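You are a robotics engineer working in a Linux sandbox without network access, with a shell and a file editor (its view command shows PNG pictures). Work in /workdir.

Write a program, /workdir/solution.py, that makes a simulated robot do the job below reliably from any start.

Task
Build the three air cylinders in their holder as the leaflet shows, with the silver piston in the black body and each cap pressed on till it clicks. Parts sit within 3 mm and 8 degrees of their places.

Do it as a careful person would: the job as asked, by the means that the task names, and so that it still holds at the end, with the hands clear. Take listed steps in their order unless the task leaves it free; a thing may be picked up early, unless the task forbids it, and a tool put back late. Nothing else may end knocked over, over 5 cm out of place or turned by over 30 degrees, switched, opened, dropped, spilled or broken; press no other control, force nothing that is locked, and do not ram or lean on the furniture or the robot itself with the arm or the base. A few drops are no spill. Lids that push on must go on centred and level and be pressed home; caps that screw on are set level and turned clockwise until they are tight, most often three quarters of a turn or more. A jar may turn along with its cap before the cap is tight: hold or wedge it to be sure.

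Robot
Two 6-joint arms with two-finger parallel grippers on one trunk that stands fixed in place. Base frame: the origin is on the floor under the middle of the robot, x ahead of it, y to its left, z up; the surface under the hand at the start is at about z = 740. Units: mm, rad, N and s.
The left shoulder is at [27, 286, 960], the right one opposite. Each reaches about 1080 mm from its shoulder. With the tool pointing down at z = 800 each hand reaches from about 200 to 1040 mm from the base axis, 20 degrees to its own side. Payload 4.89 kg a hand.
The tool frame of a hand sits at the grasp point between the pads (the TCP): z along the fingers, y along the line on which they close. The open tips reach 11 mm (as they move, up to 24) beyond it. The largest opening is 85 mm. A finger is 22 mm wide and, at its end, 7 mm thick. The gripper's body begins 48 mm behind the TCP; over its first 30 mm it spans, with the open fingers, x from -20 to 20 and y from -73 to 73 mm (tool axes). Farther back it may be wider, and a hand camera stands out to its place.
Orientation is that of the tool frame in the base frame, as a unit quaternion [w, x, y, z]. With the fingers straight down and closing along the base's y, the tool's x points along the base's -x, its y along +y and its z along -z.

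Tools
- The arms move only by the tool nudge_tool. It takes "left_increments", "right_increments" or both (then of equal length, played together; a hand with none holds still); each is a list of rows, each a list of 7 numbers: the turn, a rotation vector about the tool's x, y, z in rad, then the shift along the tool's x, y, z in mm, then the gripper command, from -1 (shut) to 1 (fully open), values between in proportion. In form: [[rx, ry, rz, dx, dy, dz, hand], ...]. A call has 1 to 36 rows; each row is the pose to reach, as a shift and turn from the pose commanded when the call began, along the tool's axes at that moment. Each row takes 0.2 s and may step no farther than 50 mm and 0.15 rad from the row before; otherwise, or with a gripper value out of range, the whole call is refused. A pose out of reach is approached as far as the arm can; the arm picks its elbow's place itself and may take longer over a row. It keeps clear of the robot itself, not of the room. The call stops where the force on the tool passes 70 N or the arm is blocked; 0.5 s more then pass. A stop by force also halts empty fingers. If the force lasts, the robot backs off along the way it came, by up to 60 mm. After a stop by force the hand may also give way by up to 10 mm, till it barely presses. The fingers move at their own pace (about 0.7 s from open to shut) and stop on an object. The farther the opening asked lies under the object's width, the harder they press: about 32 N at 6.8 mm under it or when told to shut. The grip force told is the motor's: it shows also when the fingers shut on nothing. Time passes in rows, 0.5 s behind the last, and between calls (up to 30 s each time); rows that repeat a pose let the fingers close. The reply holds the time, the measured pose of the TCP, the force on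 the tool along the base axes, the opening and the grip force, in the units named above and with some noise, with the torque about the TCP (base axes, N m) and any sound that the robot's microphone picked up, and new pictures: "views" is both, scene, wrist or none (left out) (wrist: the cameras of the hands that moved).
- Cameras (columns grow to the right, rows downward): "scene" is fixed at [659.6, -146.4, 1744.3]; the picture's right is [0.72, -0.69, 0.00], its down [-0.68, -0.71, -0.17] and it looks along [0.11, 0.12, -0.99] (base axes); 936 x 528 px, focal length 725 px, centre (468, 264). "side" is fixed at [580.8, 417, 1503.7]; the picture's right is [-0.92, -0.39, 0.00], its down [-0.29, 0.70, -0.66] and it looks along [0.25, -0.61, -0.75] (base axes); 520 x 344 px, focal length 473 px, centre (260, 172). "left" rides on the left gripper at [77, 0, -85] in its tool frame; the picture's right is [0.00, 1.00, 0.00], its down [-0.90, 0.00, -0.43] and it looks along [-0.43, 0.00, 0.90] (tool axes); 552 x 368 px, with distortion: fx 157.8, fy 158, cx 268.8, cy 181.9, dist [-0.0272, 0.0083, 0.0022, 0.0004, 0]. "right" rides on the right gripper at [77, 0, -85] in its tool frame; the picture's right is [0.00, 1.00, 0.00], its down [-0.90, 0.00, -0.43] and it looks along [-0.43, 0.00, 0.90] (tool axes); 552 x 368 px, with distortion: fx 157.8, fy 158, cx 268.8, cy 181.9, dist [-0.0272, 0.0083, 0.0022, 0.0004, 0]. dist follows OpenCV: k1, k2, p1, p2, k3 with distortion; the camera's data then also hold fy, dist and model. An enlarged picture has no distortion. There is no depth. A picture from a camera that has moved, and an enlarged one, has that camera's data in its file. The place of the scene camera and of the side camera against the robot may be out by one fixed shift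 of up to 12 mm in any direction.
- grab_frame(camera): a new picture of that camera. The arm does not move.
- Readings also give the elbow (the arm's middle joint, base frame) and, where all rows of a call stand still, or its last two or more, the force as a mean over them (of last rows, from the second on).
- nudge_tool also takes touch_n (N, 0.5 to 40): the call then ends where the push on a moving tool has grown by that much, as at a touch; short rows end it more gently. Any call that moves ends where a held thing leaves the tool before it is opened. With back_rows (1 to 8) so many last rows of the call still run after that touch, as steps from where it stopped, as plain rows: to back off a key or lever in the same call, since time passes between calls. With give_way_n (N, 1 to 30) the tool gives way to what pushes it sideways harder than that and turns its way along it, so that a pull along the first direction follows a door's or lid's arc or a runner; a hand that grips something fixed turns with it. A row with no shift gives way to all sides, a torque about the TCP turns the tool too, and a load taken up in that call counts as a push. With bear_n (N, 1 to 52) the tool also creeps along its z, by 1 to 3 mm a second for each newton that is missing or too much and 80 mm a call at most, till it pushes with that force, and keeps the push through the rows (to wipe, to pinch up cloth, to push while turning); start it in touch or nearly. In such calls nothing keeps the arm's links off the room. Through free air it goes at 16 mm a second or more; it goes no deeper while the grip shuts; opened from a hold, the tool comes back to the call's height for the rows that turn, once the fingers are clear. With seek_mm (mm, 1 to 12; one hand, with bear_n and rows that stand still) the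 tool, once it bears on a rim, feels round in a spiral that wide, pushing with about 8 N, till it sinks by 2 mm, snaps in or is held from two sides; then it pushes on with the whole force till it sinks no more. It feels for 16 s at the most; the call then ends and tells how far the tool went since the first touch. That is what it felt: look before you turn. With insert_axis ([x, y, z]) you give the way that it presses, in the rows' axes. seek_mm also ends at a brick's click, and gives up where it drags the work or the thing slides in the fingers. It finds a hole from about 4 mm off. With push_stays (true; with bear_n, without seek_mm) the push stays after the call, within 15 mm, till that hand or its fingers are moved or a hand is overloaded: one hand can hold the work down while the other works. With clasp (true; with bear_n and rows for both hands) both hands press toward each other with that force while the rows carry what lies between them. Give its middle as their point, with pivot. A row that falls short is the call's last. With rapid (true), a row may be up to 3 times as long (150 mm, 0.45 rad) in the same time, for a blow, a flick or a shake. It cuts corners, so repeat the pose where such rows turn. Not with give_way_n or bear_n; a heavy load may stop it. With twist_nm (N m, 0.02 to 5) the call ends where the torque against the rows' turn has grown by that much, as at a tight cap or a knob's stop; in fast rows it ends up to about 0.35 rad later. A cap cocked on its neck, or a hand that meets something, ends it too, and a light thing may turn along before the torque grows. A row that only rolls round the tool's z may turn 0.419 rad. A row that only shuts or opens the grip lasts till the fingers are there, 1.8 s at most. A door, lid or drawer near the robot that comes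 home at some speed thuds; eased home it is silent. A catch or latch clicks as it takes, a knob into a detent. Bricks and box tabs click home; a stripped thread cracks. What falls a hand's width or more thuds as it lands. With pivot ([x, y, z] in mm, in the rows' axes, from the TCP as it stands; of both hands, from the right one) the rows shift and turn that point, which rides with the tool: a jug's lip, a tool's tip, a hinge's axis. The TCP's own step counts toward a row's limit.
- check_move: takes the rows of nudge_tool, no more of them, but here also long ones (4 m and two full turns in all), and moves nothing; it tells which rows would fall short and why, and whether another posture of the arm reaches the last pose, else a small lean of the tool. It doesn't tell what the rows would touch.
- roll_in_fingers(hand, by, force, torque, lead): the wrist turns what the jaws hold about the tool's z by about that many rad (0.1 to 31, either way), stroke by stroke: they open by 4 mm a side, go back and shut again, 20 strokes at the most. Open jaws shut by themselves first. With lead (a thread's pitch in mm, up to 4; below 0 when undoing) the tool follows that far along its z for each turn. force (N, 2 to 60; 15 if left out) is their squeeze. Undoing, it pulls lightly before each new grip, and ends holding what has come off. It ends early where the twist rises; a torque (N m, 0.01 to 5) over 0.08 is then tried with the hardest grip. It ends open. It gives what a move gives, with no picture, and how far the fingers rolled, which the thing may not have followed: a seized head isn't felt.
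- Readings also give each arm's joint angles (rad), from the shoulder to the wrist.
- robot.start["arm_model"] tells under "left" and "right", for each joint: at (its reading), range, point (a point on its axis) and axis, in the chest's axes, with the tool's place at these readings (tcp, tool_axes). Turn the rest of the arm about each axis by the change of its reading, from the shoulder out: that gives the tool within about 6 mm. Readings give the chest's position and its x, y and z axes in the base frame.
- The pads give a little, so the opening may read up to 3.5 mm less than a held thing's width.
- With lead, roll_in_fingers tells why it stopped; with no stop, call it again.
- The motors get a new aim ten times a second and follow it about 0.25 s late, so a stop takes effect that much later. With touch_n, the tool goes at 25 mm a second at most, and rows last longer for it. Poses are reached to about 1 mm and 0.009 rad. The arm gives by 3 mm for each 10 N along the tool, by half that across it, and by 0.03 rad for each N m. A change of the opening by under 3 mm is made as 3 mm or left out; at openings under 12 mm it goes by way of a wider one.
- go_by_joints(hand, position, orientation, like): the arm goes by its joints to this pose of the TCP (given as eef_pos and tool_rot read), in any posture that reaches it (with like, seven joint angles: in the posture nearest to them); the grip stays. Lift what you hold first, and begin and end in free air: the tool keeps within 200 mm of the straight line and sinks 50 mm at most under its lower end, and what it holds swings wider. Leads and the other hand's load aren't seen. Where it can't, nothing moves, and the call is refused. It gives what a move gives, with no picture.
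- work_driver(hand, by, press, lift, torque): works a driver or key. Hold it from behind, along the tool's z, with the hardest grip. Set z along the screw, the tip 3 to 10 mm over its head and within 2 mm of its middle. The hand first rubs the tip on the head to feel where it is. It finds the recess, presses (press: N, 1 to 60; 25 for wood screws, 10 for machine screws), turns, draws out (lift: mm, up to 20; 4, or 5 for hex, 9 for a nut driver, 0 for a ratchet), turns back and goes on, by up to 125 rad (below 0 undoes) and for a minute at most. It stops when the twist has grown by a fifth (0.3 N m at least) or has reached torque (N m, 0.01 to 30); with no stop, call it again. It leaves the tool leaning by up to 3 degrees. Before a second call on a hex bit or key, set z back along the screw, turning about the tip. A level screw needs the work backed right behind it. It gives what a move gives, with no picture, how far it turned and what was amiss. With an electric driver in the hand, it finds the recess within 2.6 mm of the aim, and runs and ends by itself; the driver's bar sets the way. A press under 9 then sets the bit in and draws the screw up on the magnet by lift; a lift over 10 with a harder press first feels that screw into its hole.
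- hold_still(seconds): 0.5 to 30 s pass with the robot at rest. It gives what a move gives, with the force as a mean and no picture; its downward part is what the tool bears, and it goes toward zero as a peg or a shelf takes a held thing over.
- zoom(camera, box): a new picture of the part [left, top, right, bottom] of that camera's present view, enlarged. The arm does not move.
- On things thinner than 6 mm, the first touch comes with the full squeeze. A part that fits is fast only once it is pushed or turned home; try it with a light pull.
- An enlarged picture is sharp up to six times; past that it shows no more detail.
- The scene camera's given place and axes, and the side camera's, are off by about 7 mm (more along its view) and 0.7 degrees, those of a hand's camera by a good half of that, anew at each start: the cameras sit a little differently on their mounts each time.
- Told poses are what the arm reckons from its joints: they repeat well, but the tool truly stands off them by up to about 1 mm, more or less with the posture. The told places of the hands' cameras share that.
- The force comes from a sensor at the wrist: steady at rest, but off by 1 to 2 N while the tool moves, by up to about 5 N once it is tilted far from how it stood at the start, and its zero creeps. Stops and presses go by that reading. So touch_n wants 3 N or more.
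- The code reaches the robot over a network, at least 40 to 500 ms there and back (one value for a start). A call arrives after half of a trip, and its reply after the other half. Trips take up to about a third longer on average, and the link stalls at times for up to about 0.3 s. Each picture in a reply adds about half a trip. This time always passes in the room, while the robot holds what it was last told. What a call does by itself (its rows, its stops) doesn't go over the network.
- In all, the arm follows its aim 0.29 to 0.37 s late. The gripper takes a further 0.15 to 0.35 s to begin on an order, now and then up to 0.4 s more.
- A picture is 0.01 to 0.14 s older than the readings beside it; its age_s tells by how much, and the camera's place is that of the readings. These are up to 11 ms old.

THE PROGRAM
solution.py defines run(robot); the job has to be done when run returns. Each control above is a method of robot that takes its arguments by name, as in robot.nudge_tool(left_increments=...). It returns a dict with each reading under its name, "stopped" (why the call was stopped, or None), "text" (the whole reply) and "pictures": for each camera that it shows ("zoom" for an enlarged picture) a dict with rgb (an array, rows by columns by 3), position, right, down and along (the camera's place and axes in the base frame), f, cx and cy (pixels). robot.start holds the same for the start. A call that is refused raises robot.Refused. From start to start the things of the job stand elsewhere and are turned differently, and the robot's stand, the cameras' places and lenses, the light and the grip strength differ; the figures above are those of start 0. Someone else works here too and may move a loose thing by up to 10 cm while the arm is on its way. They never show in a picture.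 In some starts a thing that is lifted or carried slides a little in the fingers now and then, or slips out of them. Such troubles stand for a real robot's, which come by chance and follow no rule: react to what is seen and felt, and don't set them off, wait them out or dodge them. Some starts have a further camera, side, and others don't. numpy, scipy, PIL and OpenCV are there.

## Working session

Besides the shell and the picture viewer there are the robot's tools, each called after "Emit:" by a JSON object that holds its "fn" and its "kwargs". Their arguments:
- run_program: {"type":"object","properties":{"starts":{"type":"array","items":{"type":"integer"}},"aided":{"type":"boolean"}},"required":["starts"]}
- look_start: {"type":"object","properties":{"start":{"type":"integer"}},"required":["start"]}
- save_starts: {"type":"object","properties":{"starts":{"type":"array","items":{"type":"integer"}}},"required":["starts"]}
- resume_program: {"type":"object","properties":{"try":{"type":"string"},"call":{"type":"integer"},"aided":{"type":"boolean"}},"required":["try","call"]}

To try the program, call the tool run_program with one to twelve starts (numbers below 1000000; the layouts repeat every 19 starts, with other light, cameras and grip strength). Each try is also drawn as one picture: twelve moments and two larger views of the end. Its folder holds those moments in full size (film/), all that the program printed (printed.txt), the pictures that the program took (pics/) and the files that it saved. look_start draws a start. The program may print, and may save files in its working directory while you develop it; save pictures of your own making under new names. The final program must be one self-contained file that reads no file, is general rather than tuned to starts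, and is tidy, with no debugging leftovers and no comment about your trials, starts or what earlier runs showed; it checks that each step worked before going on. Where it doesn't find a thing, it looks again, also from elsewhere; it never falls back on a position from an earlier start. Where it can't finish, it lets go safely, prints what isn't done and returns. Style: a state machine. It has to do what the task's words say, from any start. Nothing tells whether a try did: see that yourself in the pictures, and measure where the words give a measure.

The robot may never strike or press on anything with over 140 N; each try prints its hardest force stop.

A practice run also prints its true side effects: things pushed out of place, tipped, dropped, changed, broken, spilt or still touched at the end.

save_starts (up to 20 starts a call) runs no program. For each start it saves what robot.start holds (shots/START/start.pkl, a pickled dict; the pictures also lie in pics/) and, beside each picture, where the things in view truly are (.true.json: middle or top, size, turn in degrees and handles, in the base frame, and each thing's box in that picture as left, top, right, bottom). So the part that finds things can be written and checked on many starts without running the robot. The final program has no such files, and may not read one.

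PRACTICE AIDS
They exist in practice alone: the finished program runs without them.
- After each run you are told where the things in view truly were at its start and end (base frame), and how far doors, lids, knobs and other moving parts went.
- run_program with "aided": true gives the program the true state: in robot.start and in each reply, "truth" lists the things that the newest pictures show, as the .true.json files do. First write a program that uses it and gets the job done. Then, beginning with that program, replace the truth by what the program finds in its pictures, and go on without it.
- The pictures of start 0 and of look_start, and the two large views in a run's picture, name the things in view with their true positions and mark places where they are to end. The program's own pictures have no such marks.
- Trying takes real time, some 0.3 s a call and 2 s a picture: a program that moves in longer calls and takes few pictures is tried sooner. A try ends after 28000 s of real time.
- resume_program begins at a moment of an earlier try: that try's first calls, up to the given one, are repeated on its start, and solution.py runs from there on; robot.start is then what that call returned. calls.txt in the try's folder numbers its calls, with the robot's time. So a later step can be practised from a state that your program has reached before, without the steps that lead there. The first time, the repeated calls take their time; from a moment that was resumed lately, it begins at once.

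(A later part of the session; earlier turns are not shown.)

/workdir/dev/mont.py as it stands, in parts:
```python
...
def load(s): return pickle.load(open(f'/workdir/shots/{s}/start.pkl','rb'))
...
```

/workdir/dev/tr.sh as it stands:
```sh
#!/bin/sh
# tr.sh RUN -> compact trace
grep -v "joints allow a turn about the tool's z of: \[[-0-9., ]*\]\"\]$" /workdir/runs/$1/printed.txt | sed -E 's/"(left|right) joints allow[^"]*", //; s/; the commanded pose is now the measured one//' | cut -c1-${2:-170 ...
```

Emit:
{"fn": "run_program", "kwargs": {"starts": [20,21,24,25], "aided": true}}

```text
start 20: the program ran to its end; ended at 495 s after 264 calls; force stops 0; side effects: none; picture: runs/006_start20/film.png
truly, at the start (base frame, mm): red cylinder body middle [684.0, -90.0, 752.0], turned -11.0 degrees; black piston middle [709.0, 100.0, 760.0], turned 23.0 degrees; return spring middle [760.0, 202.0, 748.0], turned 125.0 degrees; black cylinder body middle [868.0, 229.0, 752.0], turned -58.0 degrees; silver piston middle [638.0, 172.0, 760.0], turned 142.0 degrees; return spring middle [743.0, -67.0, 748.0], turned 151.0 degrees; silver cylinder body middle [907.0, -91.0, 752.0], turned -131.0 degrees; black piston middle [680.0, 47.0, 760.0], turned -123.0 degrees; return spring middle [874.0, -184.0, 748.0], turned -8.0 degrees; blue cylinder cap middle [895.0, 41.0, 747.0], turned 18.0 degrees; blue cylinder cap middle [822.0, -281.0, 747.0], turned 163.0 degrees; blue cylinder cap middle [827.0, -199.0, 747.0], turned 85.0 degrees; folded teal t-shirt middle [796.0, 549.0, 792.0], turned -90.0 degrees; folded teal t-shirt middle [804.0, 549.0, 771.0], turned -89.0 degrees; folded teal t-shirt middle [792.0, 554.0, 750.0], turned -91.0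 degrees
truly, at the end (base frame, mm): red cylinder body middle [841.0, 60.0, 762.0], turned 2.0 degrees; black piston middle [841.0, -81.0, 774.0], turned 6.0 degrees; return spring middle [841.0, 61.0, 768.0], turned 115.0 degrees; black cylinder body middle [841.0, -10.0, 762.0], turned -68.0 degrees; silver piston middle [841.0, -10.0, 774.0], turned 133.0 degrees; return spring middle [841.0, -10.0, 768.0], turned 145.0 degrees; silver cylinder body middle [840.0, -81.0, 762.0], turned -130.0 degrees; black piston middle [840.0, 61.0, 774.0], turned -117.0 degrees; return spring middle [841.0, -81.0, 768.0], turned -7.0 degrees; blue cylinder cap middle [840.0, -81.0, 779.0], turned -17.0 degrees; blue cylinder cap middle [841.0, 60.0, 779.0], turned -176.0 degrees; blue cylinder cap middle [841.0, -10.0, 779.0], turned 102.0 degrees
0.18] tilt 0.0 score 0.85 goal [0.28 1.38 0.07]
  299 #155 spring0 insert off [ -0.17   0.1  768.1 ]
  299 #160 spring0 verify [([-0.6, -0.6], 0.91), ([0.1, 1.2], 0.83), ([0.9, -1.3], 1.03)]
  303 #161 spring1 locate left lean 0.00 yaw -0.62 cost 0 [742. -67. 748.] ssp:0.97 -> PICK | 25:0.82 148:0.76 36:0.70 38:0.64 25:0.83 0:0.97
  311 #165 spring1 pick gap 14.7
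  314 #169 spring1 align slid [0.08 0.11 0.1 ] tilt -0.0 score 1.01 goal [0.29 0.6  0.01]
  326 #171 spring1 insert off [  0.08  -0.25 767.78]
  326 #177 spring1 verify [([-0.3, 0.7], 0.95), ([0.1, 0.9], 0.81), ([0.2, 0.2], 1.13)]
  338 #178 spring2 locate right lean 0.00 yaw 0.28 cost 0 [ 874. -184.  748.] ssp:1.05 -> PICK | 35:0.71 0:1.05
  347 #183 spring2 pick gap 14.7
  350 #187 spring2 align slid [-0.05 -0.04 -0.02] tilt -0.0 score 1.05 goal [0.41 0.6  0.06]
  361 #189 spring2 insert off [ -0.07   0.1  768.53]
  361 #194 spring2 verify [([0.5, -0.5], 0.9), ([1.0, -0.2], 0.82), ([0.4, -0.1], 0.98)]
  365 #195 cap0 survey cca:0.94 cca:0.93 cca:0.87
  387 #211 cap0 locate right lean 0.05 yaw 0.18 cost 3 [ 821. -281.  747.] cca:0.96 -> PICK | 0:0.96
  397 #215 cap0 pick gap 39.9
  402 #219 cap0 align slid [-0.47  0.35  0.19] tilt 0.2 score 0.95 goal [-0.17  1.48 -0.01]
  409 #221 cap0 insert off [  0.42   0.53 774.4 ]
      #224 ['heard: snap']
  415 #224 cap0 press off [  0.42   0.53 774.4 ]
  415 #227 cap0 verify [([0.9, 1.0], 0.96), ([0.2, 1.2], 0.88), ([0.9, -1.3], 1.03), ([0.7, 1.0], 0.97)]
  420 #228 cap1 locate right lean 0.00 yaw 0.28 cost 0 [ 826. -199.  747.] cca:0.94 -> PICK | 0:0.94
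  430 #232 cap1 pick gap 39.3
  433 #236 cap1 align slid [0.04 0.63 0.72] tilt 0.1 score 0.93 goal [ 0.86  2.02 -0.19]
  440 #238 cap1 insert off [  0.18  -0.17 771.36]
      #241 ['heard: snap']
  447 #241 cap1 press off [  0.18  -0.17 771.36]
  447 #244 cap1 verify [([1.0, 0.7], 0.93), ([0.6, 0.7], 0.93), ([0.2, 0.2], 1.13), ([0.9, 0.9], 0.98)]
  458 #245 cap2 locate left lean 0.10 yaw -0.04 cost 7 [894.  41. 747.] cca:0.93 -> PICK | 23:0.60 19:0.60 155:0.45 0:0.93
  472 #250 cap2 pick gap 39.3
  475 #254 cap2 align slid [-0.25  0.37  0.77] tilt 0.2 score 0.96 goal [ 1.06 -0.29  0.09]
  482 #256 cap2 insert off [  0.13  -0.14 771.24]
      #259 ['heard: snap']
  489 #259 cap2 press off [  0.13  -0.14 771.24]
  489 #262 cap2 verify [([0.7, -1.0], 0.95), ([0.5, -0.7], 0.89), ([0.4, -0.1], 0.98), ([0.4, -0.8], 0.97)]
  495 #263  finish 
All three cylinders are built, and each cap clicked.
wall 1082 cpu 97

start 21: the program ran to its end; ended at 547 s after 265 calls; force stops 0; side effects: none; picture: runs/006_start21/film.png
truly, at the start (base frame, mm): red cylinder body middle [734.0, 193.0, 752.0], turned 169.0 degrees; black piston middle [648.0, 92.0, 760.0], turned -174.0 degrees; return spring middle [861.0, 161.0, 748.0], turned -140.0 degrees; black cylinder body middle [928.0, 178.0, 752.0], turned -88.0 degrees; silver piston middle [931.0, 108.0, 760.0], turned 122.0 degrees; return spring middle [914.0, -282.0, 748.0], turned -45.0 degrees; silver cylinder body middle [834.0, -367.0, 752.0], turned 41.0 degrees; black piston middle [779.0, -231.0, 760.0], turned -52.0 degrees; return spring middle [653.0, -170.0, 748.0], turned 147.0 degrees; blue cylinder cap middle [898.0, 17.0, 747.0], turned -54.0 degrees; blue cylinder cap middle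 [773.0, -172.0, 747.0], turned -69.0 degrees; blue cylinder cap middle [755.0, 29.0, 747.0], turned 94.0 degrees
truly, at the end (base frame, mm): red cylinder body middle [840.0, 9.0, 762.0], turned 161.0 degrees; black piston middle [840.0, 10.0, 774.0], turned 174.0 degrees; return spring middle [840.0, -130.0, 768.0], turned -154.0 degrees; black cylinder body middle [841.0, -60.0, 762.0], turned -104.0 degrees; silver piston middle [841.0, -61.0, 774.0], turned 111.0 degrees; silver cylinder body middle [840.0, -130.0, 762.0], turned 55.0 degrees; black piston middle [840.0, -129.0, 774.0], turned -47.0 degrees; return spring middle [840.0, -61.0, 768.0], turned 147.0 degrees; blue cylinder cap middle [840.0, -130.0, 779.0], turned -47.0 degrees; blue cylinder cap middle [841.0, -60.0, 779.0], turned -63.0 degrees; blue cylinder cap middle [840.0, 9.0, 779.0], turned 95.0 degrees
0 pick gap 14.7
  347 #169 spring0 align slid [-0.04  0.21 -0.04] tilt -0.0 score 1.07 goal [-0.53  0.24  0.25]
  359 #171 spring0 insert off [ -0.08   0.7  767.6 ]
  359 #176 spring0 verify [([-0.7, 0.1], 0.95), ([-0.5, 0.3], 0.73), ([-1.1, 0.4], 1.15)]
  365 #177 spring1 locate right lean 0.00 yaw 0.40 cost 0 [ 652. -170.  749.] ssp:0.97 -> PICK | 18:0.88 0:0.97
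  375 #181 spring1 pick gap 14.7
  378 #185 spring1 align slid [ 0.07 -0.06  0.09] tilt -0.0 score 0.98 goal [ 0.45 -0.29  0.15]
  393 #187 spring1 insert off [  0.16   0.38 767.43]
  393 #194 spring1 verify [([0.0, 0.5], 0.93), ([0.3, 0.1], 0.81), ([-0.3, 0.2], 1.11)]
  405 #195 spring2 locate left lean 0.20 yaw -0.31 cost 12 [862. 162. 748.] ssp:1.03 -> PICK | 21:0.86 151:0.89 150:0.92 0:1.03
  413 #200 spring2 pick gap 14.7
  418 #204 spring2 align slid [-0.04  0.27 -0.01] tilt -0.0 score 1.05 goal [0.31 1.19 0.19]
  429 #206 spring2 insert off [  0.29  -0.63 767.63]
  429 #211 spring2 verify [([-0.4, 0.7], 0.92), ([-0.5, 1.1], 0.74), ([-0.1, 0.9], 1.08)]
  435 #212 cap0 locate left lean 0.00 yaw -0.51 cost 0 [756.  29. 747.] cca:0.96 -> PICK | 159:0.51 0:0.96
  447 #216 cap0 pick gap 40.0
  450 #220 cap0 align slid [-0.15  0.46 -0.14] tilt 0.1 score 0.95 goal [-0.62  0.3  -0.19]
  458 #222 cap0 insert off [  0.03  -0.06 771.61]
      #225 ['heard: snap']
  464 #225 cap0 press off [  0.03  -0.06 771.61]
  464 #228 cap0 verify [([0.4, -0.4], 0.96), ([0.0, 0.0], 0.77), ([-1.1, 0.4], 1.15), ([0.3, -0.3], 0.98)]
  476 #229 cap1 locate right lean 0.00 yaw 0.34 cost 0 [ 773. -171.  747.] cca:0.96 -> PICK | 0:0.96
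  487 #234 cap1 pick gap 40.0
  490 #238 cap1 align slid [-0.27  0.59  0.47] tilt 0.1 score 0.93 goal [0.25 0.14 0.09]
  498 #240 cap1 insert off [  0.14  -0.4  771.55]
      #243 ['heard: snap']
  505 #243 cap1 press off [  0.14  -0.4  771.55]
  505 #246 cap1 verify [([0.9, 0.1], 0.93), ([0.6, -0.4], 0.91), ([-0.3, 0.2], 1.11), ([0.7, 0.0], 0.97)]
  510 #247 cap2 locate right lean 0.15 yaw 0.22 cost 10 [898.  17. 747.] cca:0.96 -> PICK | 154:0.47 0:0.96
  523 #251 cap2 pick gap 39.6
  526 #255 cap2 align slid [-0.44  0.53  0.43] tilt 0.1 score 0.94 goal [-0.18  1.38  0.29]
  534 #257 cap2 insert off [  0.28  -0.21 771.51]
      #260 ['heard: snap']
  541 #260 cap2 press off [  0.28  -0.21 771.51]
  541 #263 cap2 verify [([0.2, 0.7], 0.94), ([-0.0, 1.2], 0.85), ([-0.1, 0.9], 1.08), ([0.3, 0.8], 0.96)]
  547 #264  finish 
All three cylinders are built, and each cap clicked.
wall 1067 cpu 94

start 24: the program ran to its end; ended at 478 s after 257 calls; force stops 0; side effects: none; picture: runs/006_start24/film.png
truly, at the start (base frame, mm): red cylinder body middle [764.0, -131.0, 752.0], turned 70.0 degrees; black piston middle [751.0, 92.0, 760.0], turned 32.0 degrees; return spring middle [791.0, 161.0, 748.0], turned 54.0 degrees; black cylinder body middle [810.0, 87.0, 752.0], turned -115.0 degrees; silver piston middle [892.0, 106.0, 760.0], turned 67.0 degrees; return spring middle [774.0, -289.0, 748.0], turned -99.0 degrees; silver cylinder body middle [910.0, -396.0, 752.0], turned -91.0 degrees; black piston middle [687.0, -378.0, 760.0], turned 41.0 degrees; return spring middle [781.0, -74.0, 748.0], turned -51.0 degrees; blue cylinder cap middle [668.0, -61.0, 747.0], turned 50.0 degrees; blue cylinder cap middle [1019.0, -484.0, 747.0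], turned 56.0 degrees; blue cylinder cap middle [813.0, 9.0, 747.0], turned 106.0 degrees; folded teal t-shirt middle [796.0, 399.0, 792.0], turned -90.0 degrees; folded teal t-shirt middle [803.0, 399.0, 771.0], turned -89.0 degrees; folded teal t-shirt middle [791.0, 404.0, 750.0], turned -91.0 degrees
truly, at the end (base frame, mm): red cylinder body middle [840.0, -89.0, 762.0], turned 114.0 degrees; black piston middle [839.0, -229.0, 774.0], turned 8.0 degrees; return spring middle [839.0, -229.0, 768.0], turned 24.0 degrees; black cylinder body middle [840.0, -159.0, 762.0], turned -132.0 degrees; silver piston middle [841.0, -159.0, 774.0], turned 50.0 degrees; return spring middle [841.0, -159.0, 768.0], turned -87.0 degrees; silver cylinder body middle [840.0, -229.0, 762.0], turned -81.0 degrees; black piston middle [840.0, -89.0, 774.0], turned 59.0 degrees; return spring middle [840.0, -88.0, 768.0], turned -54.0 degrees; blue cylinder cap middle [840.0, -89.0, 779.0], turned 38.0 degrees; blue cylinder cap middle [840.0, -229.0, 779.0], turned 73.0 degrees; blue cylinder cap middle [840.0, -159.0, 779.0], turned 132.0 degrees; folded teal t-shirt middle [796.0, 399.0, 792.0], turned -90.0 degrees
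d [0.13 0.2  0.2 ] tilt -0.0 score 0.95 goal [ 0.08 -0.28  0.27]
  313 #165 spring0 insert off [ -0.21  -0.12 768.19]
  313 #170 spring0 verify [([-0.2, -0.1], 0.96), ([-0.2, -0.5], 0.64), ([-0.0, -0.0], 1.06)]
  318 #171 spring1 locate right lean 0.00 yaw 0.18 cost 0 [ 774. -289.  748.] ssp:1.02 -> PICK | 21:0.82 26:0.86 36:0.77 0:1.02
  326 #175 spring1 pick gap 14.5
  329 #179 spring1 align slid [0.2  0.02 0.27] tilt -0.0 score 0.97 goal [0.27 0.34 0.07]
  340 #181 spring1 insert off [  0.32   0.12 768.27]
  340 #186 spring1 verify [([-0.4, 0.6], 0.91), ([-0.0, 0.7], 0.76), ([0.7, 0.6], 1.11)]
  346 #187 spring2 locate right lean 0.15 yaw 0.67 cost 9 [791. 162. 749.] ssp:0.98 -> PICK | 34:0.84 20:0.86 21:0.79 0:0.98
  354 #191 spring2 pick gap 14.8
  359 #195 spring2 align slid [0.02 0.04 0.04] tilt 0.0 score 0.91 goal [-0.62 -0.26  0.23]
  370 #197 spring2 insert off [ -0.09  -0.33 767.75]
  370 #202 spring2 verify [([-0.3, 0.6], 0.88), ([-0.8, 1.1], 0.73), ([-0.1, 1.1], 1.07)]
  375 #203 cap0 locate right lean 0.00 yaw 0.53 cost 0 [668. -60. 747.] cca:0.92 -> PICK | 154:0.37 0:0.92
  386 #207 cap0 pick gap 39.2
  389 #211 cap0 align slid [-0.35  0.14  0.34] tilt 0.1 score 0.95 goal [-0.03 -0.49  0.14]
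  399 #213 cap0 insert off [  0.17  -0.02 771.34]
      #218 ['heard: snap']
  405 #218 cap0 press off [  0.17  -0.02 771.34]
  405 #221 cap0 verify [([0.2, 1.0], 0.91), ([-0.2, 0.7], 0.73), ([-0.0, -0.0], 1.06), ([-0.0, 1.0], 0.97)]
  410 #222 cap1 locate right lean 0.00 yaw -0.13 cost 1 [813.   9. 747.] cca:0.94 -> PICK | 21:0.63 21:0.68 0:0.94
  420 #226 cap1 pick gap 39.5
  424 #230 cap1 align slid [-0.11  0.38  0.31] tilt 0.0 score 0.95 goal [-0.14  0.74  0.23]
  431 #232 cap1 insert off [  0.28  -0.48 771.39]
      #235 ['heard: snap']
  438 #235 cap1 press off [  0.28  -0.48 771.39]
  438 #238 cap1 verify [([0.7, 0.8], 0.96), ([0.7, 0.7], 0.87), ([0.7, 0.6], 1.11), ([0.5, 0.8], 0.94)]
  444 #239 cap2 locate right lean 0.25 yaw -0.07 cost 15 [1019. -484.  747.] cca:0.93 -> PICK | 21:0.50 158:0.44 156:0.41 0:0.93
  454 #243 cap2 pick gap 40.0
  458 #247 cap2 align slid [-0.42 -0.24  0.34] tilt 0.2 score 0.90 goal [-0.28  0.94  0.21]
  466 #249 cap2 insert off [  0.02  -0.54 771.48]
      #252 ['heard: snap']
  473 #252 cap2 press off [  0.02  -0.54 771.48]
  473 #255 cap2 verify [([0.4, 0.8], 0.95), ([-0.9, 1.1], 0.84), ([-0.1, 1.1], 1.07), ([0.0, 0.8], 0.97)]
  478 #256  finish 
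All three cylinders are built, and each cap clicked.
wall 1207 cpu 96

start 25: the program ran to its end; ended at 504 s after 254 calls; force stops 0; side effects: none; picture: runs/006_start25/film.png
truly, at the start (base frame, mm): red cylinder body middle [760.0, -66.0, 752.0], turned -57.0 degrees; black piston middle [795.0, 80.0, 760.0], turned 24.0 degrees; return spring middle [729.0, 231.0, 748.0], turned -84.0 degrees; black cylinder body middle [783.0, 152.0, 752.0], turned 14.0 degrees; silver piston middle [889.0, -86.0, 760.0], turned -166.0 degrees; return spring middle [931.0, -70.0, 748.0], turned 60.0 degrees; silver cylinder body middle [745.0, -144.0, 752.0], turned -31.0 degrees; black piston middle [686.0, -216.0, 760.0], turned 63.0 degrees; return spring middle [665.0, 45.0, 748.0], turned -14.0 degrees; blue cylinder cap middle [892.0, -287.0, 747.0], turned -49.0 degrees; blue cylinder cap middle [685.0, -316.0, 747.0], turned 50.0 degrees; blue cylinder cap middle [634.0, -114.0, 747.0], turned -179.0 degrees
truly, at the end (base frame, mm): red cylinder body middle [839.0, 9.0, 762.0], turned -2.0 degrees; black piston middle [839.0, 9.0, 774.0], turned 20.0 degrees; return spring middle [840.0, -62.0, 768.0], turned -111.0 degrees; black cylinder body middle [840.0, -61.0, 762.0], turned 1.0 degrees; silver piston middle [840.0, -61.0, 774.0], turned -165.0 degrees; return spring middle [839.0, -130.0, 768.0], turned 59.0 degrees; silver cylinder body middle [840.0, -130.0, 762.0], turned -34.0 degrees; black piston middle [840.0, -130.0, 774.0], turned 65.0 degrees; return spring middle [838.0, 9.0, 768.0], turned -18.0 degrees; blue cylinder cap middle [839.0, 9.0, 779.0], turned -29.0 degrees; blue cylinder cap middle [840.0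, -130.0, 779.0], turned 61.0 degrees; blue cylinder cap middle [840.0, -61.0, 779.0], turned 179.0 degrees
e 1.00 goal [-0.32 -0.57  0.26]
  304 #152 spring0 insert off [  0.13   0.48 769.63]
  304 #157 spring0 verify [([-0.2, -0.3], 0.94), ([-0.4, -0.7], 0.66), ([-0.5, -0.6], 1.05)]
  316 #158 spring1 locate left lean 0.05 yaw -0.28 cost 3 [729. 230. 748.] ssp:1.09 -> PICK | 20:0.92 152:0.90 152:0.88 25:0.92 0:1.09
  324 #163 spring1 pick gap 14.3
  328 #167 spring1 align slid [-0.07 -0.02 -0.04] tilt -0.0 score 1.11 goal [-0.05 -1.27  0.07]
  343 #169 spring1 insert off [  0.88  -0.09 767.98]
  343 #176 spring1 verify [([-0.5, -0.7], 0.94), ([-0.4, -1.2], 0.87), ([-0.3, -1.6], 1.08)]
  354 #177 spring2 locate right lean 0.15 yaw 0.38 cost 9 [932. -70. 749.] ssp:1.07 -> PICK | 24:0.87 24:0.86 34:0.80 0:1.07
  364 #182 spring2 pick gap 14.3
  367 #186 spring2 align slid [0.25 0.18 1.09] tilt 3.1 score 1.04 goal [-1.27  0.57  0.16]
  382 #188 spring2 insert off [  0.28  -0.2  768.17]
  382 #193 spring2 verify [([-0.7, -0.1], 0.89), ([-1.4, -0.0], 0.71), ([-0.0, -0.1], 1.1)]
  388 #194 cap0 locate right lean 0.00 yaw 0.16 cost 0 [ 893. -287.  747.] cca:0.94 -> PICK | 23:0.64 22:0.65 155:0.44 0:0.94
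  398 #198 cap0 pick gap 40.1
  402 #202 cap0 align slid [-0.34  0.02  0.22] tilt 0.1 score 0.93 goal [-0.57 -0.63  0.31]
  410 #204 cap0 insert off [ -0.24   0.39 771.43]
      #207 ['heard: snap']
  417 #207 cap0 press off [ -0.24   0.39 771.43]
  417 #210 cap0 verify [([-0.2, -0.3], 0.97), ([-1.3, -0.9], 0.84), ([-0.5, -0.6], 1.05), ([-0.5, -0.4], 0.97)]
  422 #211 cap1 locate right lean 0.00 yaw 0.49 cost 0 [ 635. -113.  747.] cca:0.94 -> PICK | 21:0.64 156:0.40 0:0.94
  432 #215 cap1 pick gap 40.1
  436 #219 cap1 align slid [-0.13  0.14  0.32] tilt 0.1 score 0.90 goal [-1.39 -1.39  0.03]
  446 #221 cap1 insert off [  0.34   0.85 771.17]
      #226 ['heard: snap']
  452 #226 cap1 press off [  0.34   0.85 771.17]
  452 #229 cap1 verify [([-0.1, -0.7], 0.98), ([-0.2, -1.1], 0.84), ([-0.3, -1.6], 1.08), ([-0.4, -0.8], 0.95)]
  458 #230 cap2 locate right lean 0.00 yaw 0.17 cost 0 [ 686. -316.  746.] cca:0.93 -> PICK | 21:0.66 0:0.93
  469 #234 cap2 pick gap 39.1
  472 #238 cap2 align slid [-0.34  0.03  0.04] tilt 0.1 score 0.91 goal [-1.37 -0.07  0.24]
  482 #240 cap2 insert off [  0.72   0.31 771.18]
      #250 ['heard: snap']
  498 #245 cap2 press off [  0.72   0.31 771.18]
  498 #252 cap2 verify [([0.4, 0.5], 0.91), ([-0.5, 0.7], 0.82), ([-0.0, -0.1], 1.1), ([0.5, 0.7], 0.97)]
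  504 #253  finish 
All three cylinders are built, and each cap clicked.
wall 1057 cpu 84
```

```bash
cd /workdir; cp -r src src_v2; for s in 20 21 24 25; do echo == $s; sh dev/tr.sh 006_start$s 190 | grep -v -E "verify|insert|align|pick gap|snap|press" | head -40; done
```

```text
== 20
    6 #1 red body0 find_holder 
   42 #4 red body0 calibrate [([-0.5, 1.3, -7.0], [839.0, -10.1]), ([-0.6, 1.2, -1.4], [839.6, -10.7])]
   47 #25 red body0 survey cca:0.94 cca:0.92 sbo:0.92 rbo:0.88 cca:0.87 bbo:0.85 ssp:1.00 spi:0.92 bpi:0.84 ssp:0.93 bpi:0.76 ssp:0.84 spi:0.43
   75 #41 red body0 locate left lean 0.00 yaw -0.69 cost 0 [683. -89. 752.] rbo:0.93 -> PICK | 179:0.94 149:0.54 150:0.43 0:0.93
  106 #59 black body1 locate left lean 0.00 yaw -0.23 cost 0 [868. 229. 752.] bbo:0.81 -> PICK | 180:0.81 150:0.37 158:0.45 0:0.81
  141 #75 silver body2 locate right lean 0.05 yaw 0.37 cost 3 [907. -91. 752.] sbo:0.90 -> PICK | 180:0.95 151:0.56 145:0.49 0:0.90
  176 #92 black piston0 locate left lean 0.00 yaw -0.54 cost 0 [680.  48. 760.] bpi:0.95 -> PICK | 0:0.95
  204 #109 silver piston1 locate left lean 0.00 yaw -0.41 cost 0 [637. 173. 760.] spi:0.89 -> PICK | 20:0.47 0:0.89
  242 #127 black piston2 locate right lean 0.00 yaw 0.68 cost 0 [708.  99. 760.] bpi:0.95 -> PICK | 0:0.95
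  276 #144 spring0 locate left lean 0.00 yaw -0.30 cost 0 [759. 203. 749.] ssp:0.99 -> PICK | 19:0.84 21:0.81 151:0.81 0:0.99
  303 #161 spring1 locate left lean 0.00 yaw -0.62 cost 0 [742. -67. 748.] ssp:0.97 -> PICK | 25:0.82 148:0.76 36:0.70 38:0.64 25:0.83 0:0.97
  338 #178 spring2 locate right lean 0.00 yaw 0.28 cost 0 [ 874. -184.  748.] ssp:1.05 -> PICK | 35:0.71 0:1.05
  365 #195 cap0 survey cca:0.94 cca:0.93 cca:0.87
  387 #211 cap0 locate right lean 0.05 yaw 0.18 cost 3 [ 821. -281.  747.] cca:0.96 -> PICK | 0:0.96
  420 #228 cap1 locate right lean 0.00 yaw 0.28 cost 0 [ 826. -199.  747.] cca:0.94 -> PICK | 0:0.94
  458 #245 cap2 locate left lean 0.10 yaw -0.04 cost 7 [894.  41. 747.] cca:0.93 -> PICK | 23:0.60 19:0.60 155:0.45 0:0.93
  495 #263  finish 
All three cylinders are built, and each cap clicked.
wall 1082 cpu 97
== 21
    5 #1 red body0 find_holder 
   47 #4 red body0 calibrate [([0.8, 2.2, -4.7], [840.6, -59.9]), ([1.7, 4.6, 3.6], [839.4, -60.1])]
   52 #25 red body0 survey cca:0.98 bbo:0.93 rbo:0.92 cca:0.92 cca:0.90 sbo:0.84 ssp:1.04 bpi:0.84 bpi:0.79 ssp:0.89 spi:0.84 ssp:0.80
   81 #39 red body0 locate left lean 0.00 yaw -0.32 cost 0 [735. 194. 752.] rbo:0.97 -> PICK | 180:0.94 0:0.97
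  112 #55 black body1 locate left lean 0.05 yaw -0.27 cost 3 [929. 179. 752.] bbo:0.91 -> PICK | 179:0.92 142:0.46 0:0.91
  156 #73 silver body2 locate right lean 0.00 yaw 0.07 cost 0 [ 833. -366.  752.] sbo:0.90 -> PICK | 179:0.94 158:0.47 149:0.50 160:0.45 0:0.90
  189 #90 black piston0 locate right lean 0.00 yaw 0.72 cost 0 [648.  92. 760.] bpi:0.95 -> PICK | 0:0.95
  228 #106 silver piston1 locate left lean 0.10 yaw -0.34 cost 6 [932. 108. 760.] spi:0.88 -> PICK | 128:0.34 41:0.36 0:0.88
  266 #123 black piston2 locate right lean 0.00 yaw 0.26 cost 0 [ 779. -230.  761.] bpi:0.95 -> PICK | 0:0.95
  297 #140 spring0 locate right lean 0.00 yaw 0.16 cost 0 [ 914. -282.  749.] ssp:1.01 -> PICK | 20:0.88 31:0.85 0:1.01
Setback in pick: the spring is no longer where it was
  304 #146 spring0 recover 
  308 #147 spring0 survey cca:0.98 cca:0.93 cca:0.91 ssp:0.99 ssp:0.88 ssp:0.81
  334 #161 spring0 locate right lean 0.00 yaw 0.25 cost 0 [ 912. -205.  748.] ssp:1.04 -> PICK | 21:0.85 25:0.84 33:0.86 0:1.04
  365 #177 spring1 locate right lean 0.00 yaw 0.40 cost 0 [ 652. -170.  749.] ssp:0.97 -> PICK | 18:0.88 0:0.97
  405 #195 spring2 locate left lean 0.20 yaw -0.31 cost 12 [862. 162. 748.] ssp:1.03 -> PICK | 21:0.86 151:0.89 150:0.92 0:1.03
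  435 #212 cap0 locate left lean 0.00 yaw -0.51 cost 0 [756.  29. 747.] cca:0.96 -> PICK | 159:0.51 0:0.96
  476 #229 cap1 locate right lean 0.00 yaw 0.34 cost 0 [ 773. -171.  747.] cca:0.96 -> PICK | 0:0.96
  510 #247 cap2 locate right lean 0.15 yaw 0.22 cost 10 [898.  17. 747.] cca:0.96 -> PICK | 154:0.47 0:0.96
  547 #264  finish 
All three cylinders are built, and each cap clicked.
wall 1067 cpu 94
== 24
    6 #1 red body0 find_holder 
   42 #4 red body0 calibrate [([-3.3, 1.9, 5.2], [840.1, -158.7]), ([0.6, -1.0, -11.0], [839.8, -159.5])]
   47 #25 red body0 survey cca:0.97 sbo:0.91 bbo:0.91 cca:0.85 cca:0.81 rbo:0.81 bpi:0.88 spi:0.89 bpi:0.80 ssp:0.79 ssp:0.66 ssp:0.65
   74 #41 red body0 locate right lean 0.00 yaw -0.39 cost 2 [ 763. -131.  752.] rbo:0.93 -> PICK | 179:0.95 151:0.43 154:0.48 0:0.93
  104 #57 black body1 locate right lean 0.00 yaw 0.59 cost 0 [809.  87. 752.] bbo:0.93 -> PICK | 179:0.92 155:0.52 0:0.93
  135 #73 silver body2 locate right lean 0.00 yaw 0.03 cost 0 [ 910. -396.  752.] sbo:0.80 -> PICK | 176:0.83 147:0.53 153:0.56 147:0.51 153:0.55 0:0.80
  166 #89 black piston0 locate right lean 0.00 yaw 0.07 cost 0 [ 687. -378.  760.] bpi:0.93 -> PICK | 0:0.93
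  201 #105 silver piston1 locate left lean 0.30 yaw -0.36 cost 18 [892. 107. 760.] spi:0.89 -> PICK | 165:0.34 163:0.29 0:0.89
  237 #122 black piston2 locate right lean 0.00 yaw 0.64 cost 0 [751.  93. 760.] bpi:0.93 -> PICK | 0:0.93
  266 #139 spring0 survey cca:0.96 cca:0.85 cca:0.82 ssp:0.82 ssp:0.68 ssp:0.64
  290 #155 spring0 locate right lean 0.00 yaw 0.32 cost 0 [780. -73. 749.] ssp:0.95 -> PICK | 21:0.86 18:0.87 19:0.85 0:0.95
  318 #171 spring1 locate right lean 0.00 yaw 0.18 cost 0 [ 774. -289.  748.] ssp:1.02 -> PICK | 21:0.82 26:0.86 36:0.77 0:1.02
  346 #187 spring2 locate right lean 0.15 yaw 0.67 cost 9 [791. 162. 749.] ssp:0.98 -> PICK | 34:0.84 20:0.86 21:0.79 0:0.98
  375 #203 cap0 locate right lean 0.00 yaw 0.53 cost 0 [668. -60. 747.] cca:0.92 -> PICK | 154:0.37 0:0.92
  410 #222 cap1 locate right lean 0.00 yaw -0.13 cost 1 [813.   9. 747.] cca:0.94 -> PICK | 21:0.63 21:0.68 0:0.94
  444 #239 cap2 locate right lean 0.25 yaw -0.07 cost 15 [1019. -484.  747.] cca:0.93 -> PICK | 21:0.50 158:0.44 156:0.41 0:0.93
  478 #256  finish 
All three cylinders are built, and each cap clicked.
wall 1207 cpu 96
== 25
    5 #1 red body0 find_holder 
   44 #4 red body0 calibrate [([-4.4, 6.3, 6.0], [839.5, -60.9]), ([-4.3, -2.1, -1.4], [840.6, -60.1])]
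   49 #25 red body0 survey cca:0.96 cca:0.95 bbo:0.90 rbo:0.88 cca:0.87 sbo:0.73 bpi:0.85 ssp:0.90 ssp:0.88 bpi:0.75 spi:0.79 ssp:0.81 spi:0.41
   83 #42 red body0 locate right lean 0.00 yaw -0.44 cost 2 [761. -65. 751.] rbo:0.95 -> PICK | 179:0.95 155:0.53 153:0.36 0:0.95
  121 #58 black body1 locate left lean 0.05 yaw -0.36 cost 3 [782. 152. 752.] bbo:0.87 -> PICK | 180:0.85 153:0.36 0:0.87
  160 #77 silver body2 locate right lean 0.00 yaw 0.38 cost 0 [ 746. -144.  752.] sbo:0.90 -> PICK | 179:0.94 157:0.56 155:0.40 165:0.55 0:0.90
  192 #94 black piston0 locate right lean 0.00 yaw 0.60 cost 0 [796.  81. 760.] bpi:0.94 -> PICK | 0:0.94
  219 #110 silver piston1 locate right lean 0.00 yaw 0.38 cost 0 [889. -86. 760.] spi:0.84 -> PICK | 146:0.29 18:0.45 0:0.84
  250 #126 black piston2 locate right lean 0.00 yaw 0.31 cost 0 [ 687. -216.  759.] bpi:0.94 -> PICK | 0:0.94
  280 #142 spring0 locate right lean 0.00 yaw 0.66 cost 0 [666.  46. 748.] ssp:0.98 -> PICK | 20:0.85 19:0.76 0:0.98
  316 #158 spring1 locate left lean 0.05 yaw -0.28 cost 3 [729. 230. 748.] ssp:1.09 -> PICK | 20:0.92 152:0.90 152:0.88 25:0.92 0:1.09
  354 #177 spring2 locate right lean 0.15 yaw 0.38 cost 9 [932. -70. 749.] ssp:1.07 -> PICK | 24:0.87 24:0.86 34:0.80 0:1.07
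  388 #194 cap0 locate right lean 0.00 yaw 0.16 cost 0 [ 893. -287.  747.] cca:0.94 -> PICK | 23:0.64 22:0.65 155:0.44 0:0.94
  422 #211 cap1 locate right lean 0.00 yaw 0.49 cost 0 [ 635. -113.  747.] cca:0.94 -> PICK | 21:0.64 156:0.40 0:0.94
  458 #230 cap2 locate right lean 0.00 yaw 0.17 cost 0 [ 686. -316.  746.] cca:0.93 -> PICK | 21:0.66 0:0.93
  504 #253  finish 
All three cylinders are built, and each cap clicked.
wall 1057 cpu 84
```

View /workdir/runs/006_start21/film.png

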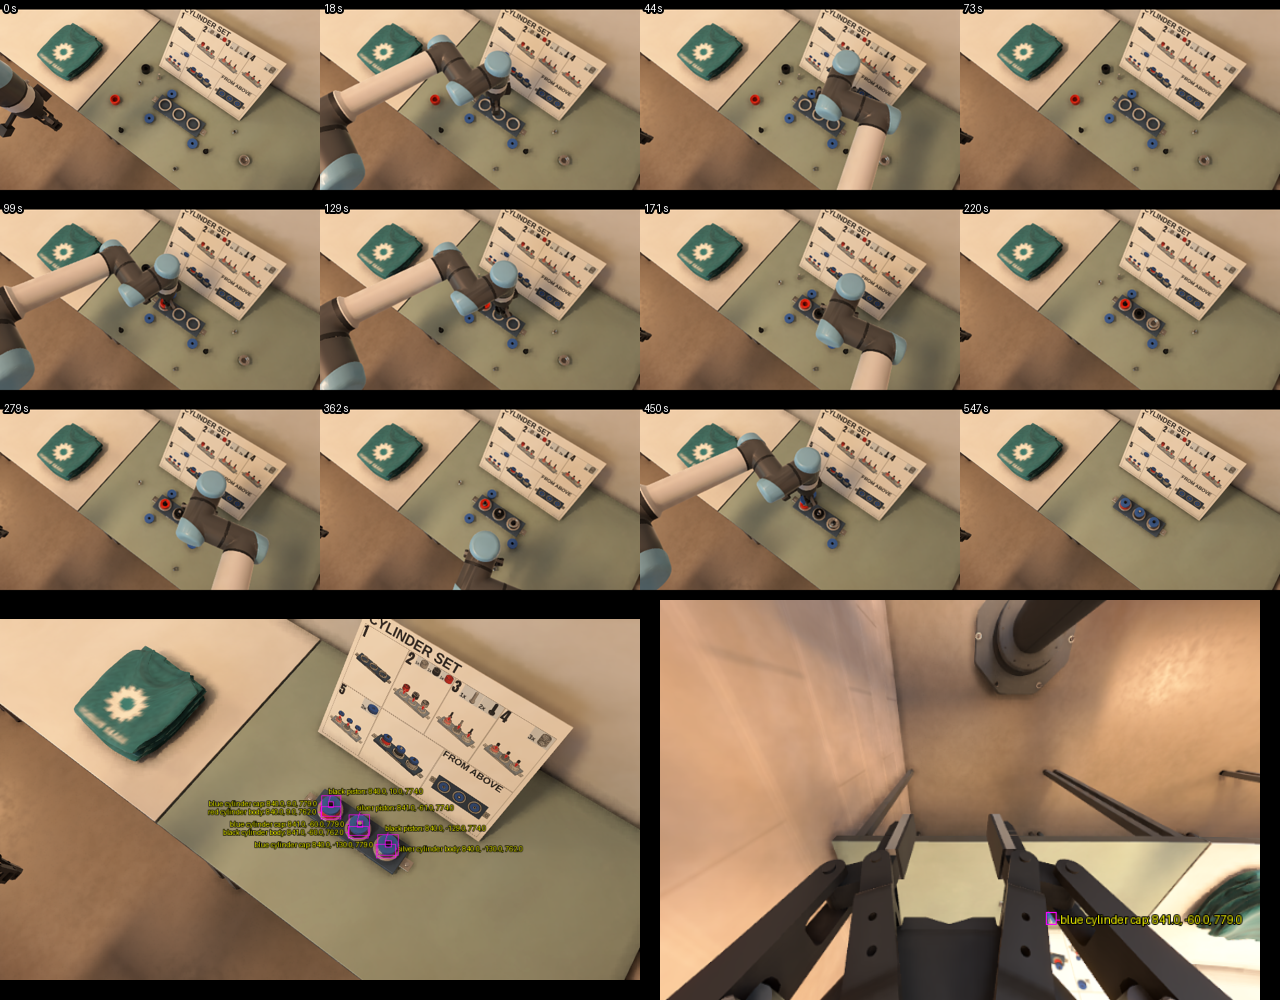

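```bash
cd /workdir; ls -la runs/006_start21 | head; python - <<'E'
import pickle
L=pickle.load(open('runs/006_start21/log.pkl','rb'))
print(len(L))
for n,k,r in L[39:42]:
    print(n,str(k)[:200]); print([x for x in r.keys()]); print(str(r.get('truth'))[:900])
E
grep -h -B3 -A3 "left the tool" runs/005_start2[01]/printed.txt | cut -c1-220 | head -50
```

```text
total 36200
drwxr-xr-x  4 agent agent     4096 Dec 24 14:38 .
drwxr-xr-x 19 agent agent     4096 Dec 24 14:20 ..
-rw-r--r--  1 agent agent     5353 Jan  1  1970 calls.txt
drwxr-xr-x  2 agent agent     4096 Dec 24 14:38 film
-rw-r--r--  1 agent agent  1379520 Jan  1  1970 film.png
-rw-r--r--  1 agent agent 35570642 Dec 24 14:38 log.pkl
drwxr-xr-x  2 agent agent    12288 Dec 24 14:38 pics
-rw-r--r--  1 agent agent     5466 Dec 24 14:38 printed.txt
-rw-r--r--  1 agent agent    71149 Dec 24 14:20 solution.py
266
nudge_tool {'left_increments': [[8.863983649742494e-19, -8.899510360209972e-19, -8.860034016386362e-19, 0.0, 0.0, 0.0, 0.22352941176470598], [8.582264058216771e-19, -8.931206156703357e-19, 0.03248128855425709, -
['stopped', 'text', 'time', 'left_eef_pos', 'left_tool_rot', 'left_contact_force', 'left_mean force', 'left_wrist_torque', 'left_finger_gap', 'left_grip_force', 'left_joint angles', 'left_elbow', 'right_eef_pos', 'right_tool_rot', 'right_contact_force', 'right_mean force', 'right_wrist_torque', 'right_finger_gap', 'right_grip_force', 'right_joint angles', 'right_elbow', "left joints allow a turn about the tool's z of", 'chest position', 'chest axes', 'truth', 'pictures']
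[{'name': 'red cylinder body', 'centre': [734.0, 193.0, 752.0], 'size': [40.0, 40.0, 25.0], 'yaw': 169.0, 'tilt': 0, 'foot_top_z': [740.0, 765.0]}, {'name': 'black piston', 'centre': [648.0, 92.0, 760.0], 'size': [20.0, 20.0, 40.0], 'yaw': -174.0, 'tilt': 0, 'foot_top_z': [740.0, 780.0]}, {'name': 'return spring', 'centre': [861.0, 161.0, 748.0], 'size': [15.0, 14.0, 16.0], 'yaw': -140.0, 'tilt': 0, 'foot_top_z': [740.0, 756.0]}, {'name': 'black cylinder body', 'centre': [928.0, 178.0, 752.0], 'size': [40.0, 40.0, 25.0], 'yaw': -88.0, 'tilt': 0, 'foot_top_z': [740.0, 765.0]}, {'name': 'silver piston', 'centre': [931.0, 108.0, 760.0], 'size': [16.0, 16.0, 40.0], 'yaw': 122.0, 'tilt': 0, 'foot_top_z': [740.0, 780.0]}, {'name': 'return spring', 'centre': [914.0, -282.0, 748.0], 'size': [15.0, 14.0, 16.0], 'yaw': -45.0, 'tilt': 0, 'foot_top_z': [740.0, 756.0]}, {'name': 'silver cylinder body
zoom {'camera': 'left', 'box': [146, 118, 302, 222]}
['stopped', 'text', '3.48 times; it has an f, cx and cy of its own', 'truth', 'pictures']
[{'name': 'red cylinder body', 'centre': [734.0, 193.0, 752.0], 'size': [40.0, 40.0, 25.0], 'yaw': 169.0, 'tilt': 0, 'foot_top_z': [740.0, 765.0]}, {'name': 'black piston', 'centre': [648.0, 92.0, 760.0], 'size': [20.0, 20.0, 40.0], 'yaw': -174.0, 'tilt': 0, 'foot_top_z': [740.0, 780.0]}, {'name': 'return spring', 'centre': [861.0, 161.0, 748.0], 'size': [15.0, 14.0, 16.0], 'yaw': -140.0, 'tilt': 0, 'foot_top_z': [740.0, 756.0]}, {'name': 'black cylinder body', 'centre': [928.0, 178.0, 752.0], 'size': [40.0, 40.0, 25.0], 'yaw': -88.0, 'tilt': 0, 'foot_top_z': [740.0, 765.0]}, {'name': 'silver piston', 'centre': [931.0, 108.0, 760.0], 'size': [16.0, 16.0, 40.0], 'yaw': 122.0, 'tilt': 0, 'foot_top_z': [740.0, 780.0]}, {'name': 'return spring', 'centre':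 [914.0, -282.0, 748.0], 'size': [15.0, 14.0, 16.0], 'yaw': -45.0, 'tilt': 0, 'foot_top_z': [740.0, 756.0]}, {'name': 'silver cylinder body
nudge_tool {'left_increments': [[-6.740294726967023e-19, -1.1453547997770224e-19, -1.6640223013214352e-17, 0.0, 0.0, 0.0, 0.22352941176470598], [-6.740294726967023e-19, -1.1453547997770224e-19, -1.66402230132143
['stopped', 'text', 'time', 'left_eef_pos', 'left_tool_rot', 'left_contact_force', 'left_mean force', 'left_wrist_torque', 'left_finger_gap', 'left_grip_force', 'left_joint angles', 'left_elbow', 'right_eef_pos', 'right_tool_rot', 'right_contact_force', 'right_mean force', 'right_wrist_torque', 'right_finger_gap', 'right_grip_force', 'right_joint angles', 'right_elbow', "left joints allow a turn about the tool's z of", 'chest position', 'chest axes', 'truth', 'pictures']
[{'name': 'red cylinder body', 'centre': [734.0, 193.0, 752.0], 'size': [40.0, 40.0, 25.0], 'yaw': 169.0, 'tilt': 0, 'foot_top_z': [740.0, 765.0]}, {'name': 'black piston', 'centre': [648.0, 92.0, 760.0], 'size': [20.0, 20.0, 40.0], 'yaw': -174.0, 'tilt': 0, 'foot_top_z': [740.0, 780.0]}, {'name': 'return spring', 'centre': [861.0, 161.0, 748.0], 'size': [15.0, 14.0, 16.0], 'yaw': -140.0, 'tilt': 0, 'foot_top_z': [740.0, 756.0]}, {'name': 'black cylinder body', 'centre': [928.0, 178.0, 752.0], 'size': [40.0, 40.0, 25.0], 'yaw': -88.0, 'tilt': 0, 'foot_top_z': [740.0, 765.0]}, {'name': 'silver piston', 'centre': [931.0, 108.0, 760.0], 'size': [16.0, 16.0, 40.0], 'yaw': 122.0, 'tilt': 0, 'foot_top_z': [740.0, 780.0]}, {'name': 'return spring', 'centre': [914.0, -282.0, 748.0], 'size': [15.0, 14.0, 16.0], 'yaw': -45.0, 'tilt': 0, 'foot_top_z': [740.0, 756.0]}, {'name': 'silver cylinder body
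      #74 ["right joints allow a turn about the tool's z of: [3.142, -2.793]"]
      #75 ["right joints allow a turn about the tool's z of: [3.142, -2.793]"]
  124 #72 silver body2 pick gap 39.7
      #76 ["right joints allow a turn about the tool's z of: [3.142, -2.793]", 'stopped in row 6 (right hand): the held thing left the tool; the commanded pose is now the measured one']
  126 #76 silver body2 align slid [0. 0. 0.] tilt 0.0 score 0.94
Setback in align: stopped in row 6 (right hand): the held thing left the tool; the commanded pose is now the measured one
      #77 ["right joints allow a turn about the tool's z of: [3.142, -2.793]"]
      #78 ["right joints allow a turn about the tool's z of: [3.142, -2.793]"]
      #79 ["right joints allow a turn about the tool's z of: [3.142, -2.793]"]
--
      #228 ["right joints allow a turn about the tool's z of: [3.142, -2.793]"]
      #229 ["right joints allow a turn about the tool's z of: [3.142, -2.793]"]
  385 #226 cap0 pick gap 39.3
      #230 ["right joints allow a turn about the tool's z of: [3.142, -2.793]", 'stopped in row 6 (right hand): the held thing left the tool; the commanded pose is now the measured one']
  387 #230 cap0 align slid [0. 0. 0.] tilt 0.0 score 0.94
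Setback in align: stopped in row 6 (right hand): the held thing left the tool; the commanded pose is now the measured one
      #231 ["right joints allow a turn about the tool's z of: [3.142, -2.793]"]
      #232 ["right joints allow a turn about the tool's z of: [3.142, -2.793]"]
      #233 ["right joints allow a turn about the tool's z of: [3.142, -2.793]"]
--
      #141 ["right joints allow a turn about the tool's z of: [3.142, -2.793]"]
      #142 ["right joints allow a turn about the tool's z of: [3.142, -2.793]"]
  264 #139 black piston2 pick gap 9.9
      #143 ["right joints allow a turn about the tool's z of: [3.142, -2.793]", 'stopped in row 7 (right hand): the held thing left the tool; the commanded pose is now the measured one']
  267 #143 black piston2 align slid [0. 0. 0.] tilt 0.0 score 0.96
Setback in align: stopped in row 7 (right hand): the held thing left the tool; the commanded pose is now the measured one
      #144 ["right joints allow a turn about the tool's z of: [3.142, -2.793]"]
      #145 ["right joints allow a turn about the tool's z of: [3.142, -2.793]"]
      #146 ["right joints allow a turn about the tool's z of: [3.142, -2.793]"]
--
      #211 ["left joints allow a turn about the tool's z of: [2.793, -3.142]"]
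      #212 ["left joints allow a turn about the tool's z of: [2.793, -3.142]"]
  399 #209 spring1 pick gap 14.7
      #213 ["left joints allow a turn about the tool's z of: [2.793, -3.142]", 'stopped in row 7 (left hand): the held thing left the tool; the commanded pose is now the measured one']
  401 #213 spring1 align slid [0. 0. 0.] tilt 0.0 score 0.94
Setback in align: stopped in row 7 (left hand): the held thing left the tool; the commanded pose is now the measured one
      #214 ["left joints allow a turn about the tool's z of: [2.793, -3.142]"]
      #215 ["left joints allow a turn about the tool's z of: [2.793, -3.142]"]
      #216 ["left joints allow a turn about the tool's z of: [2.793, -3.142]"]
```

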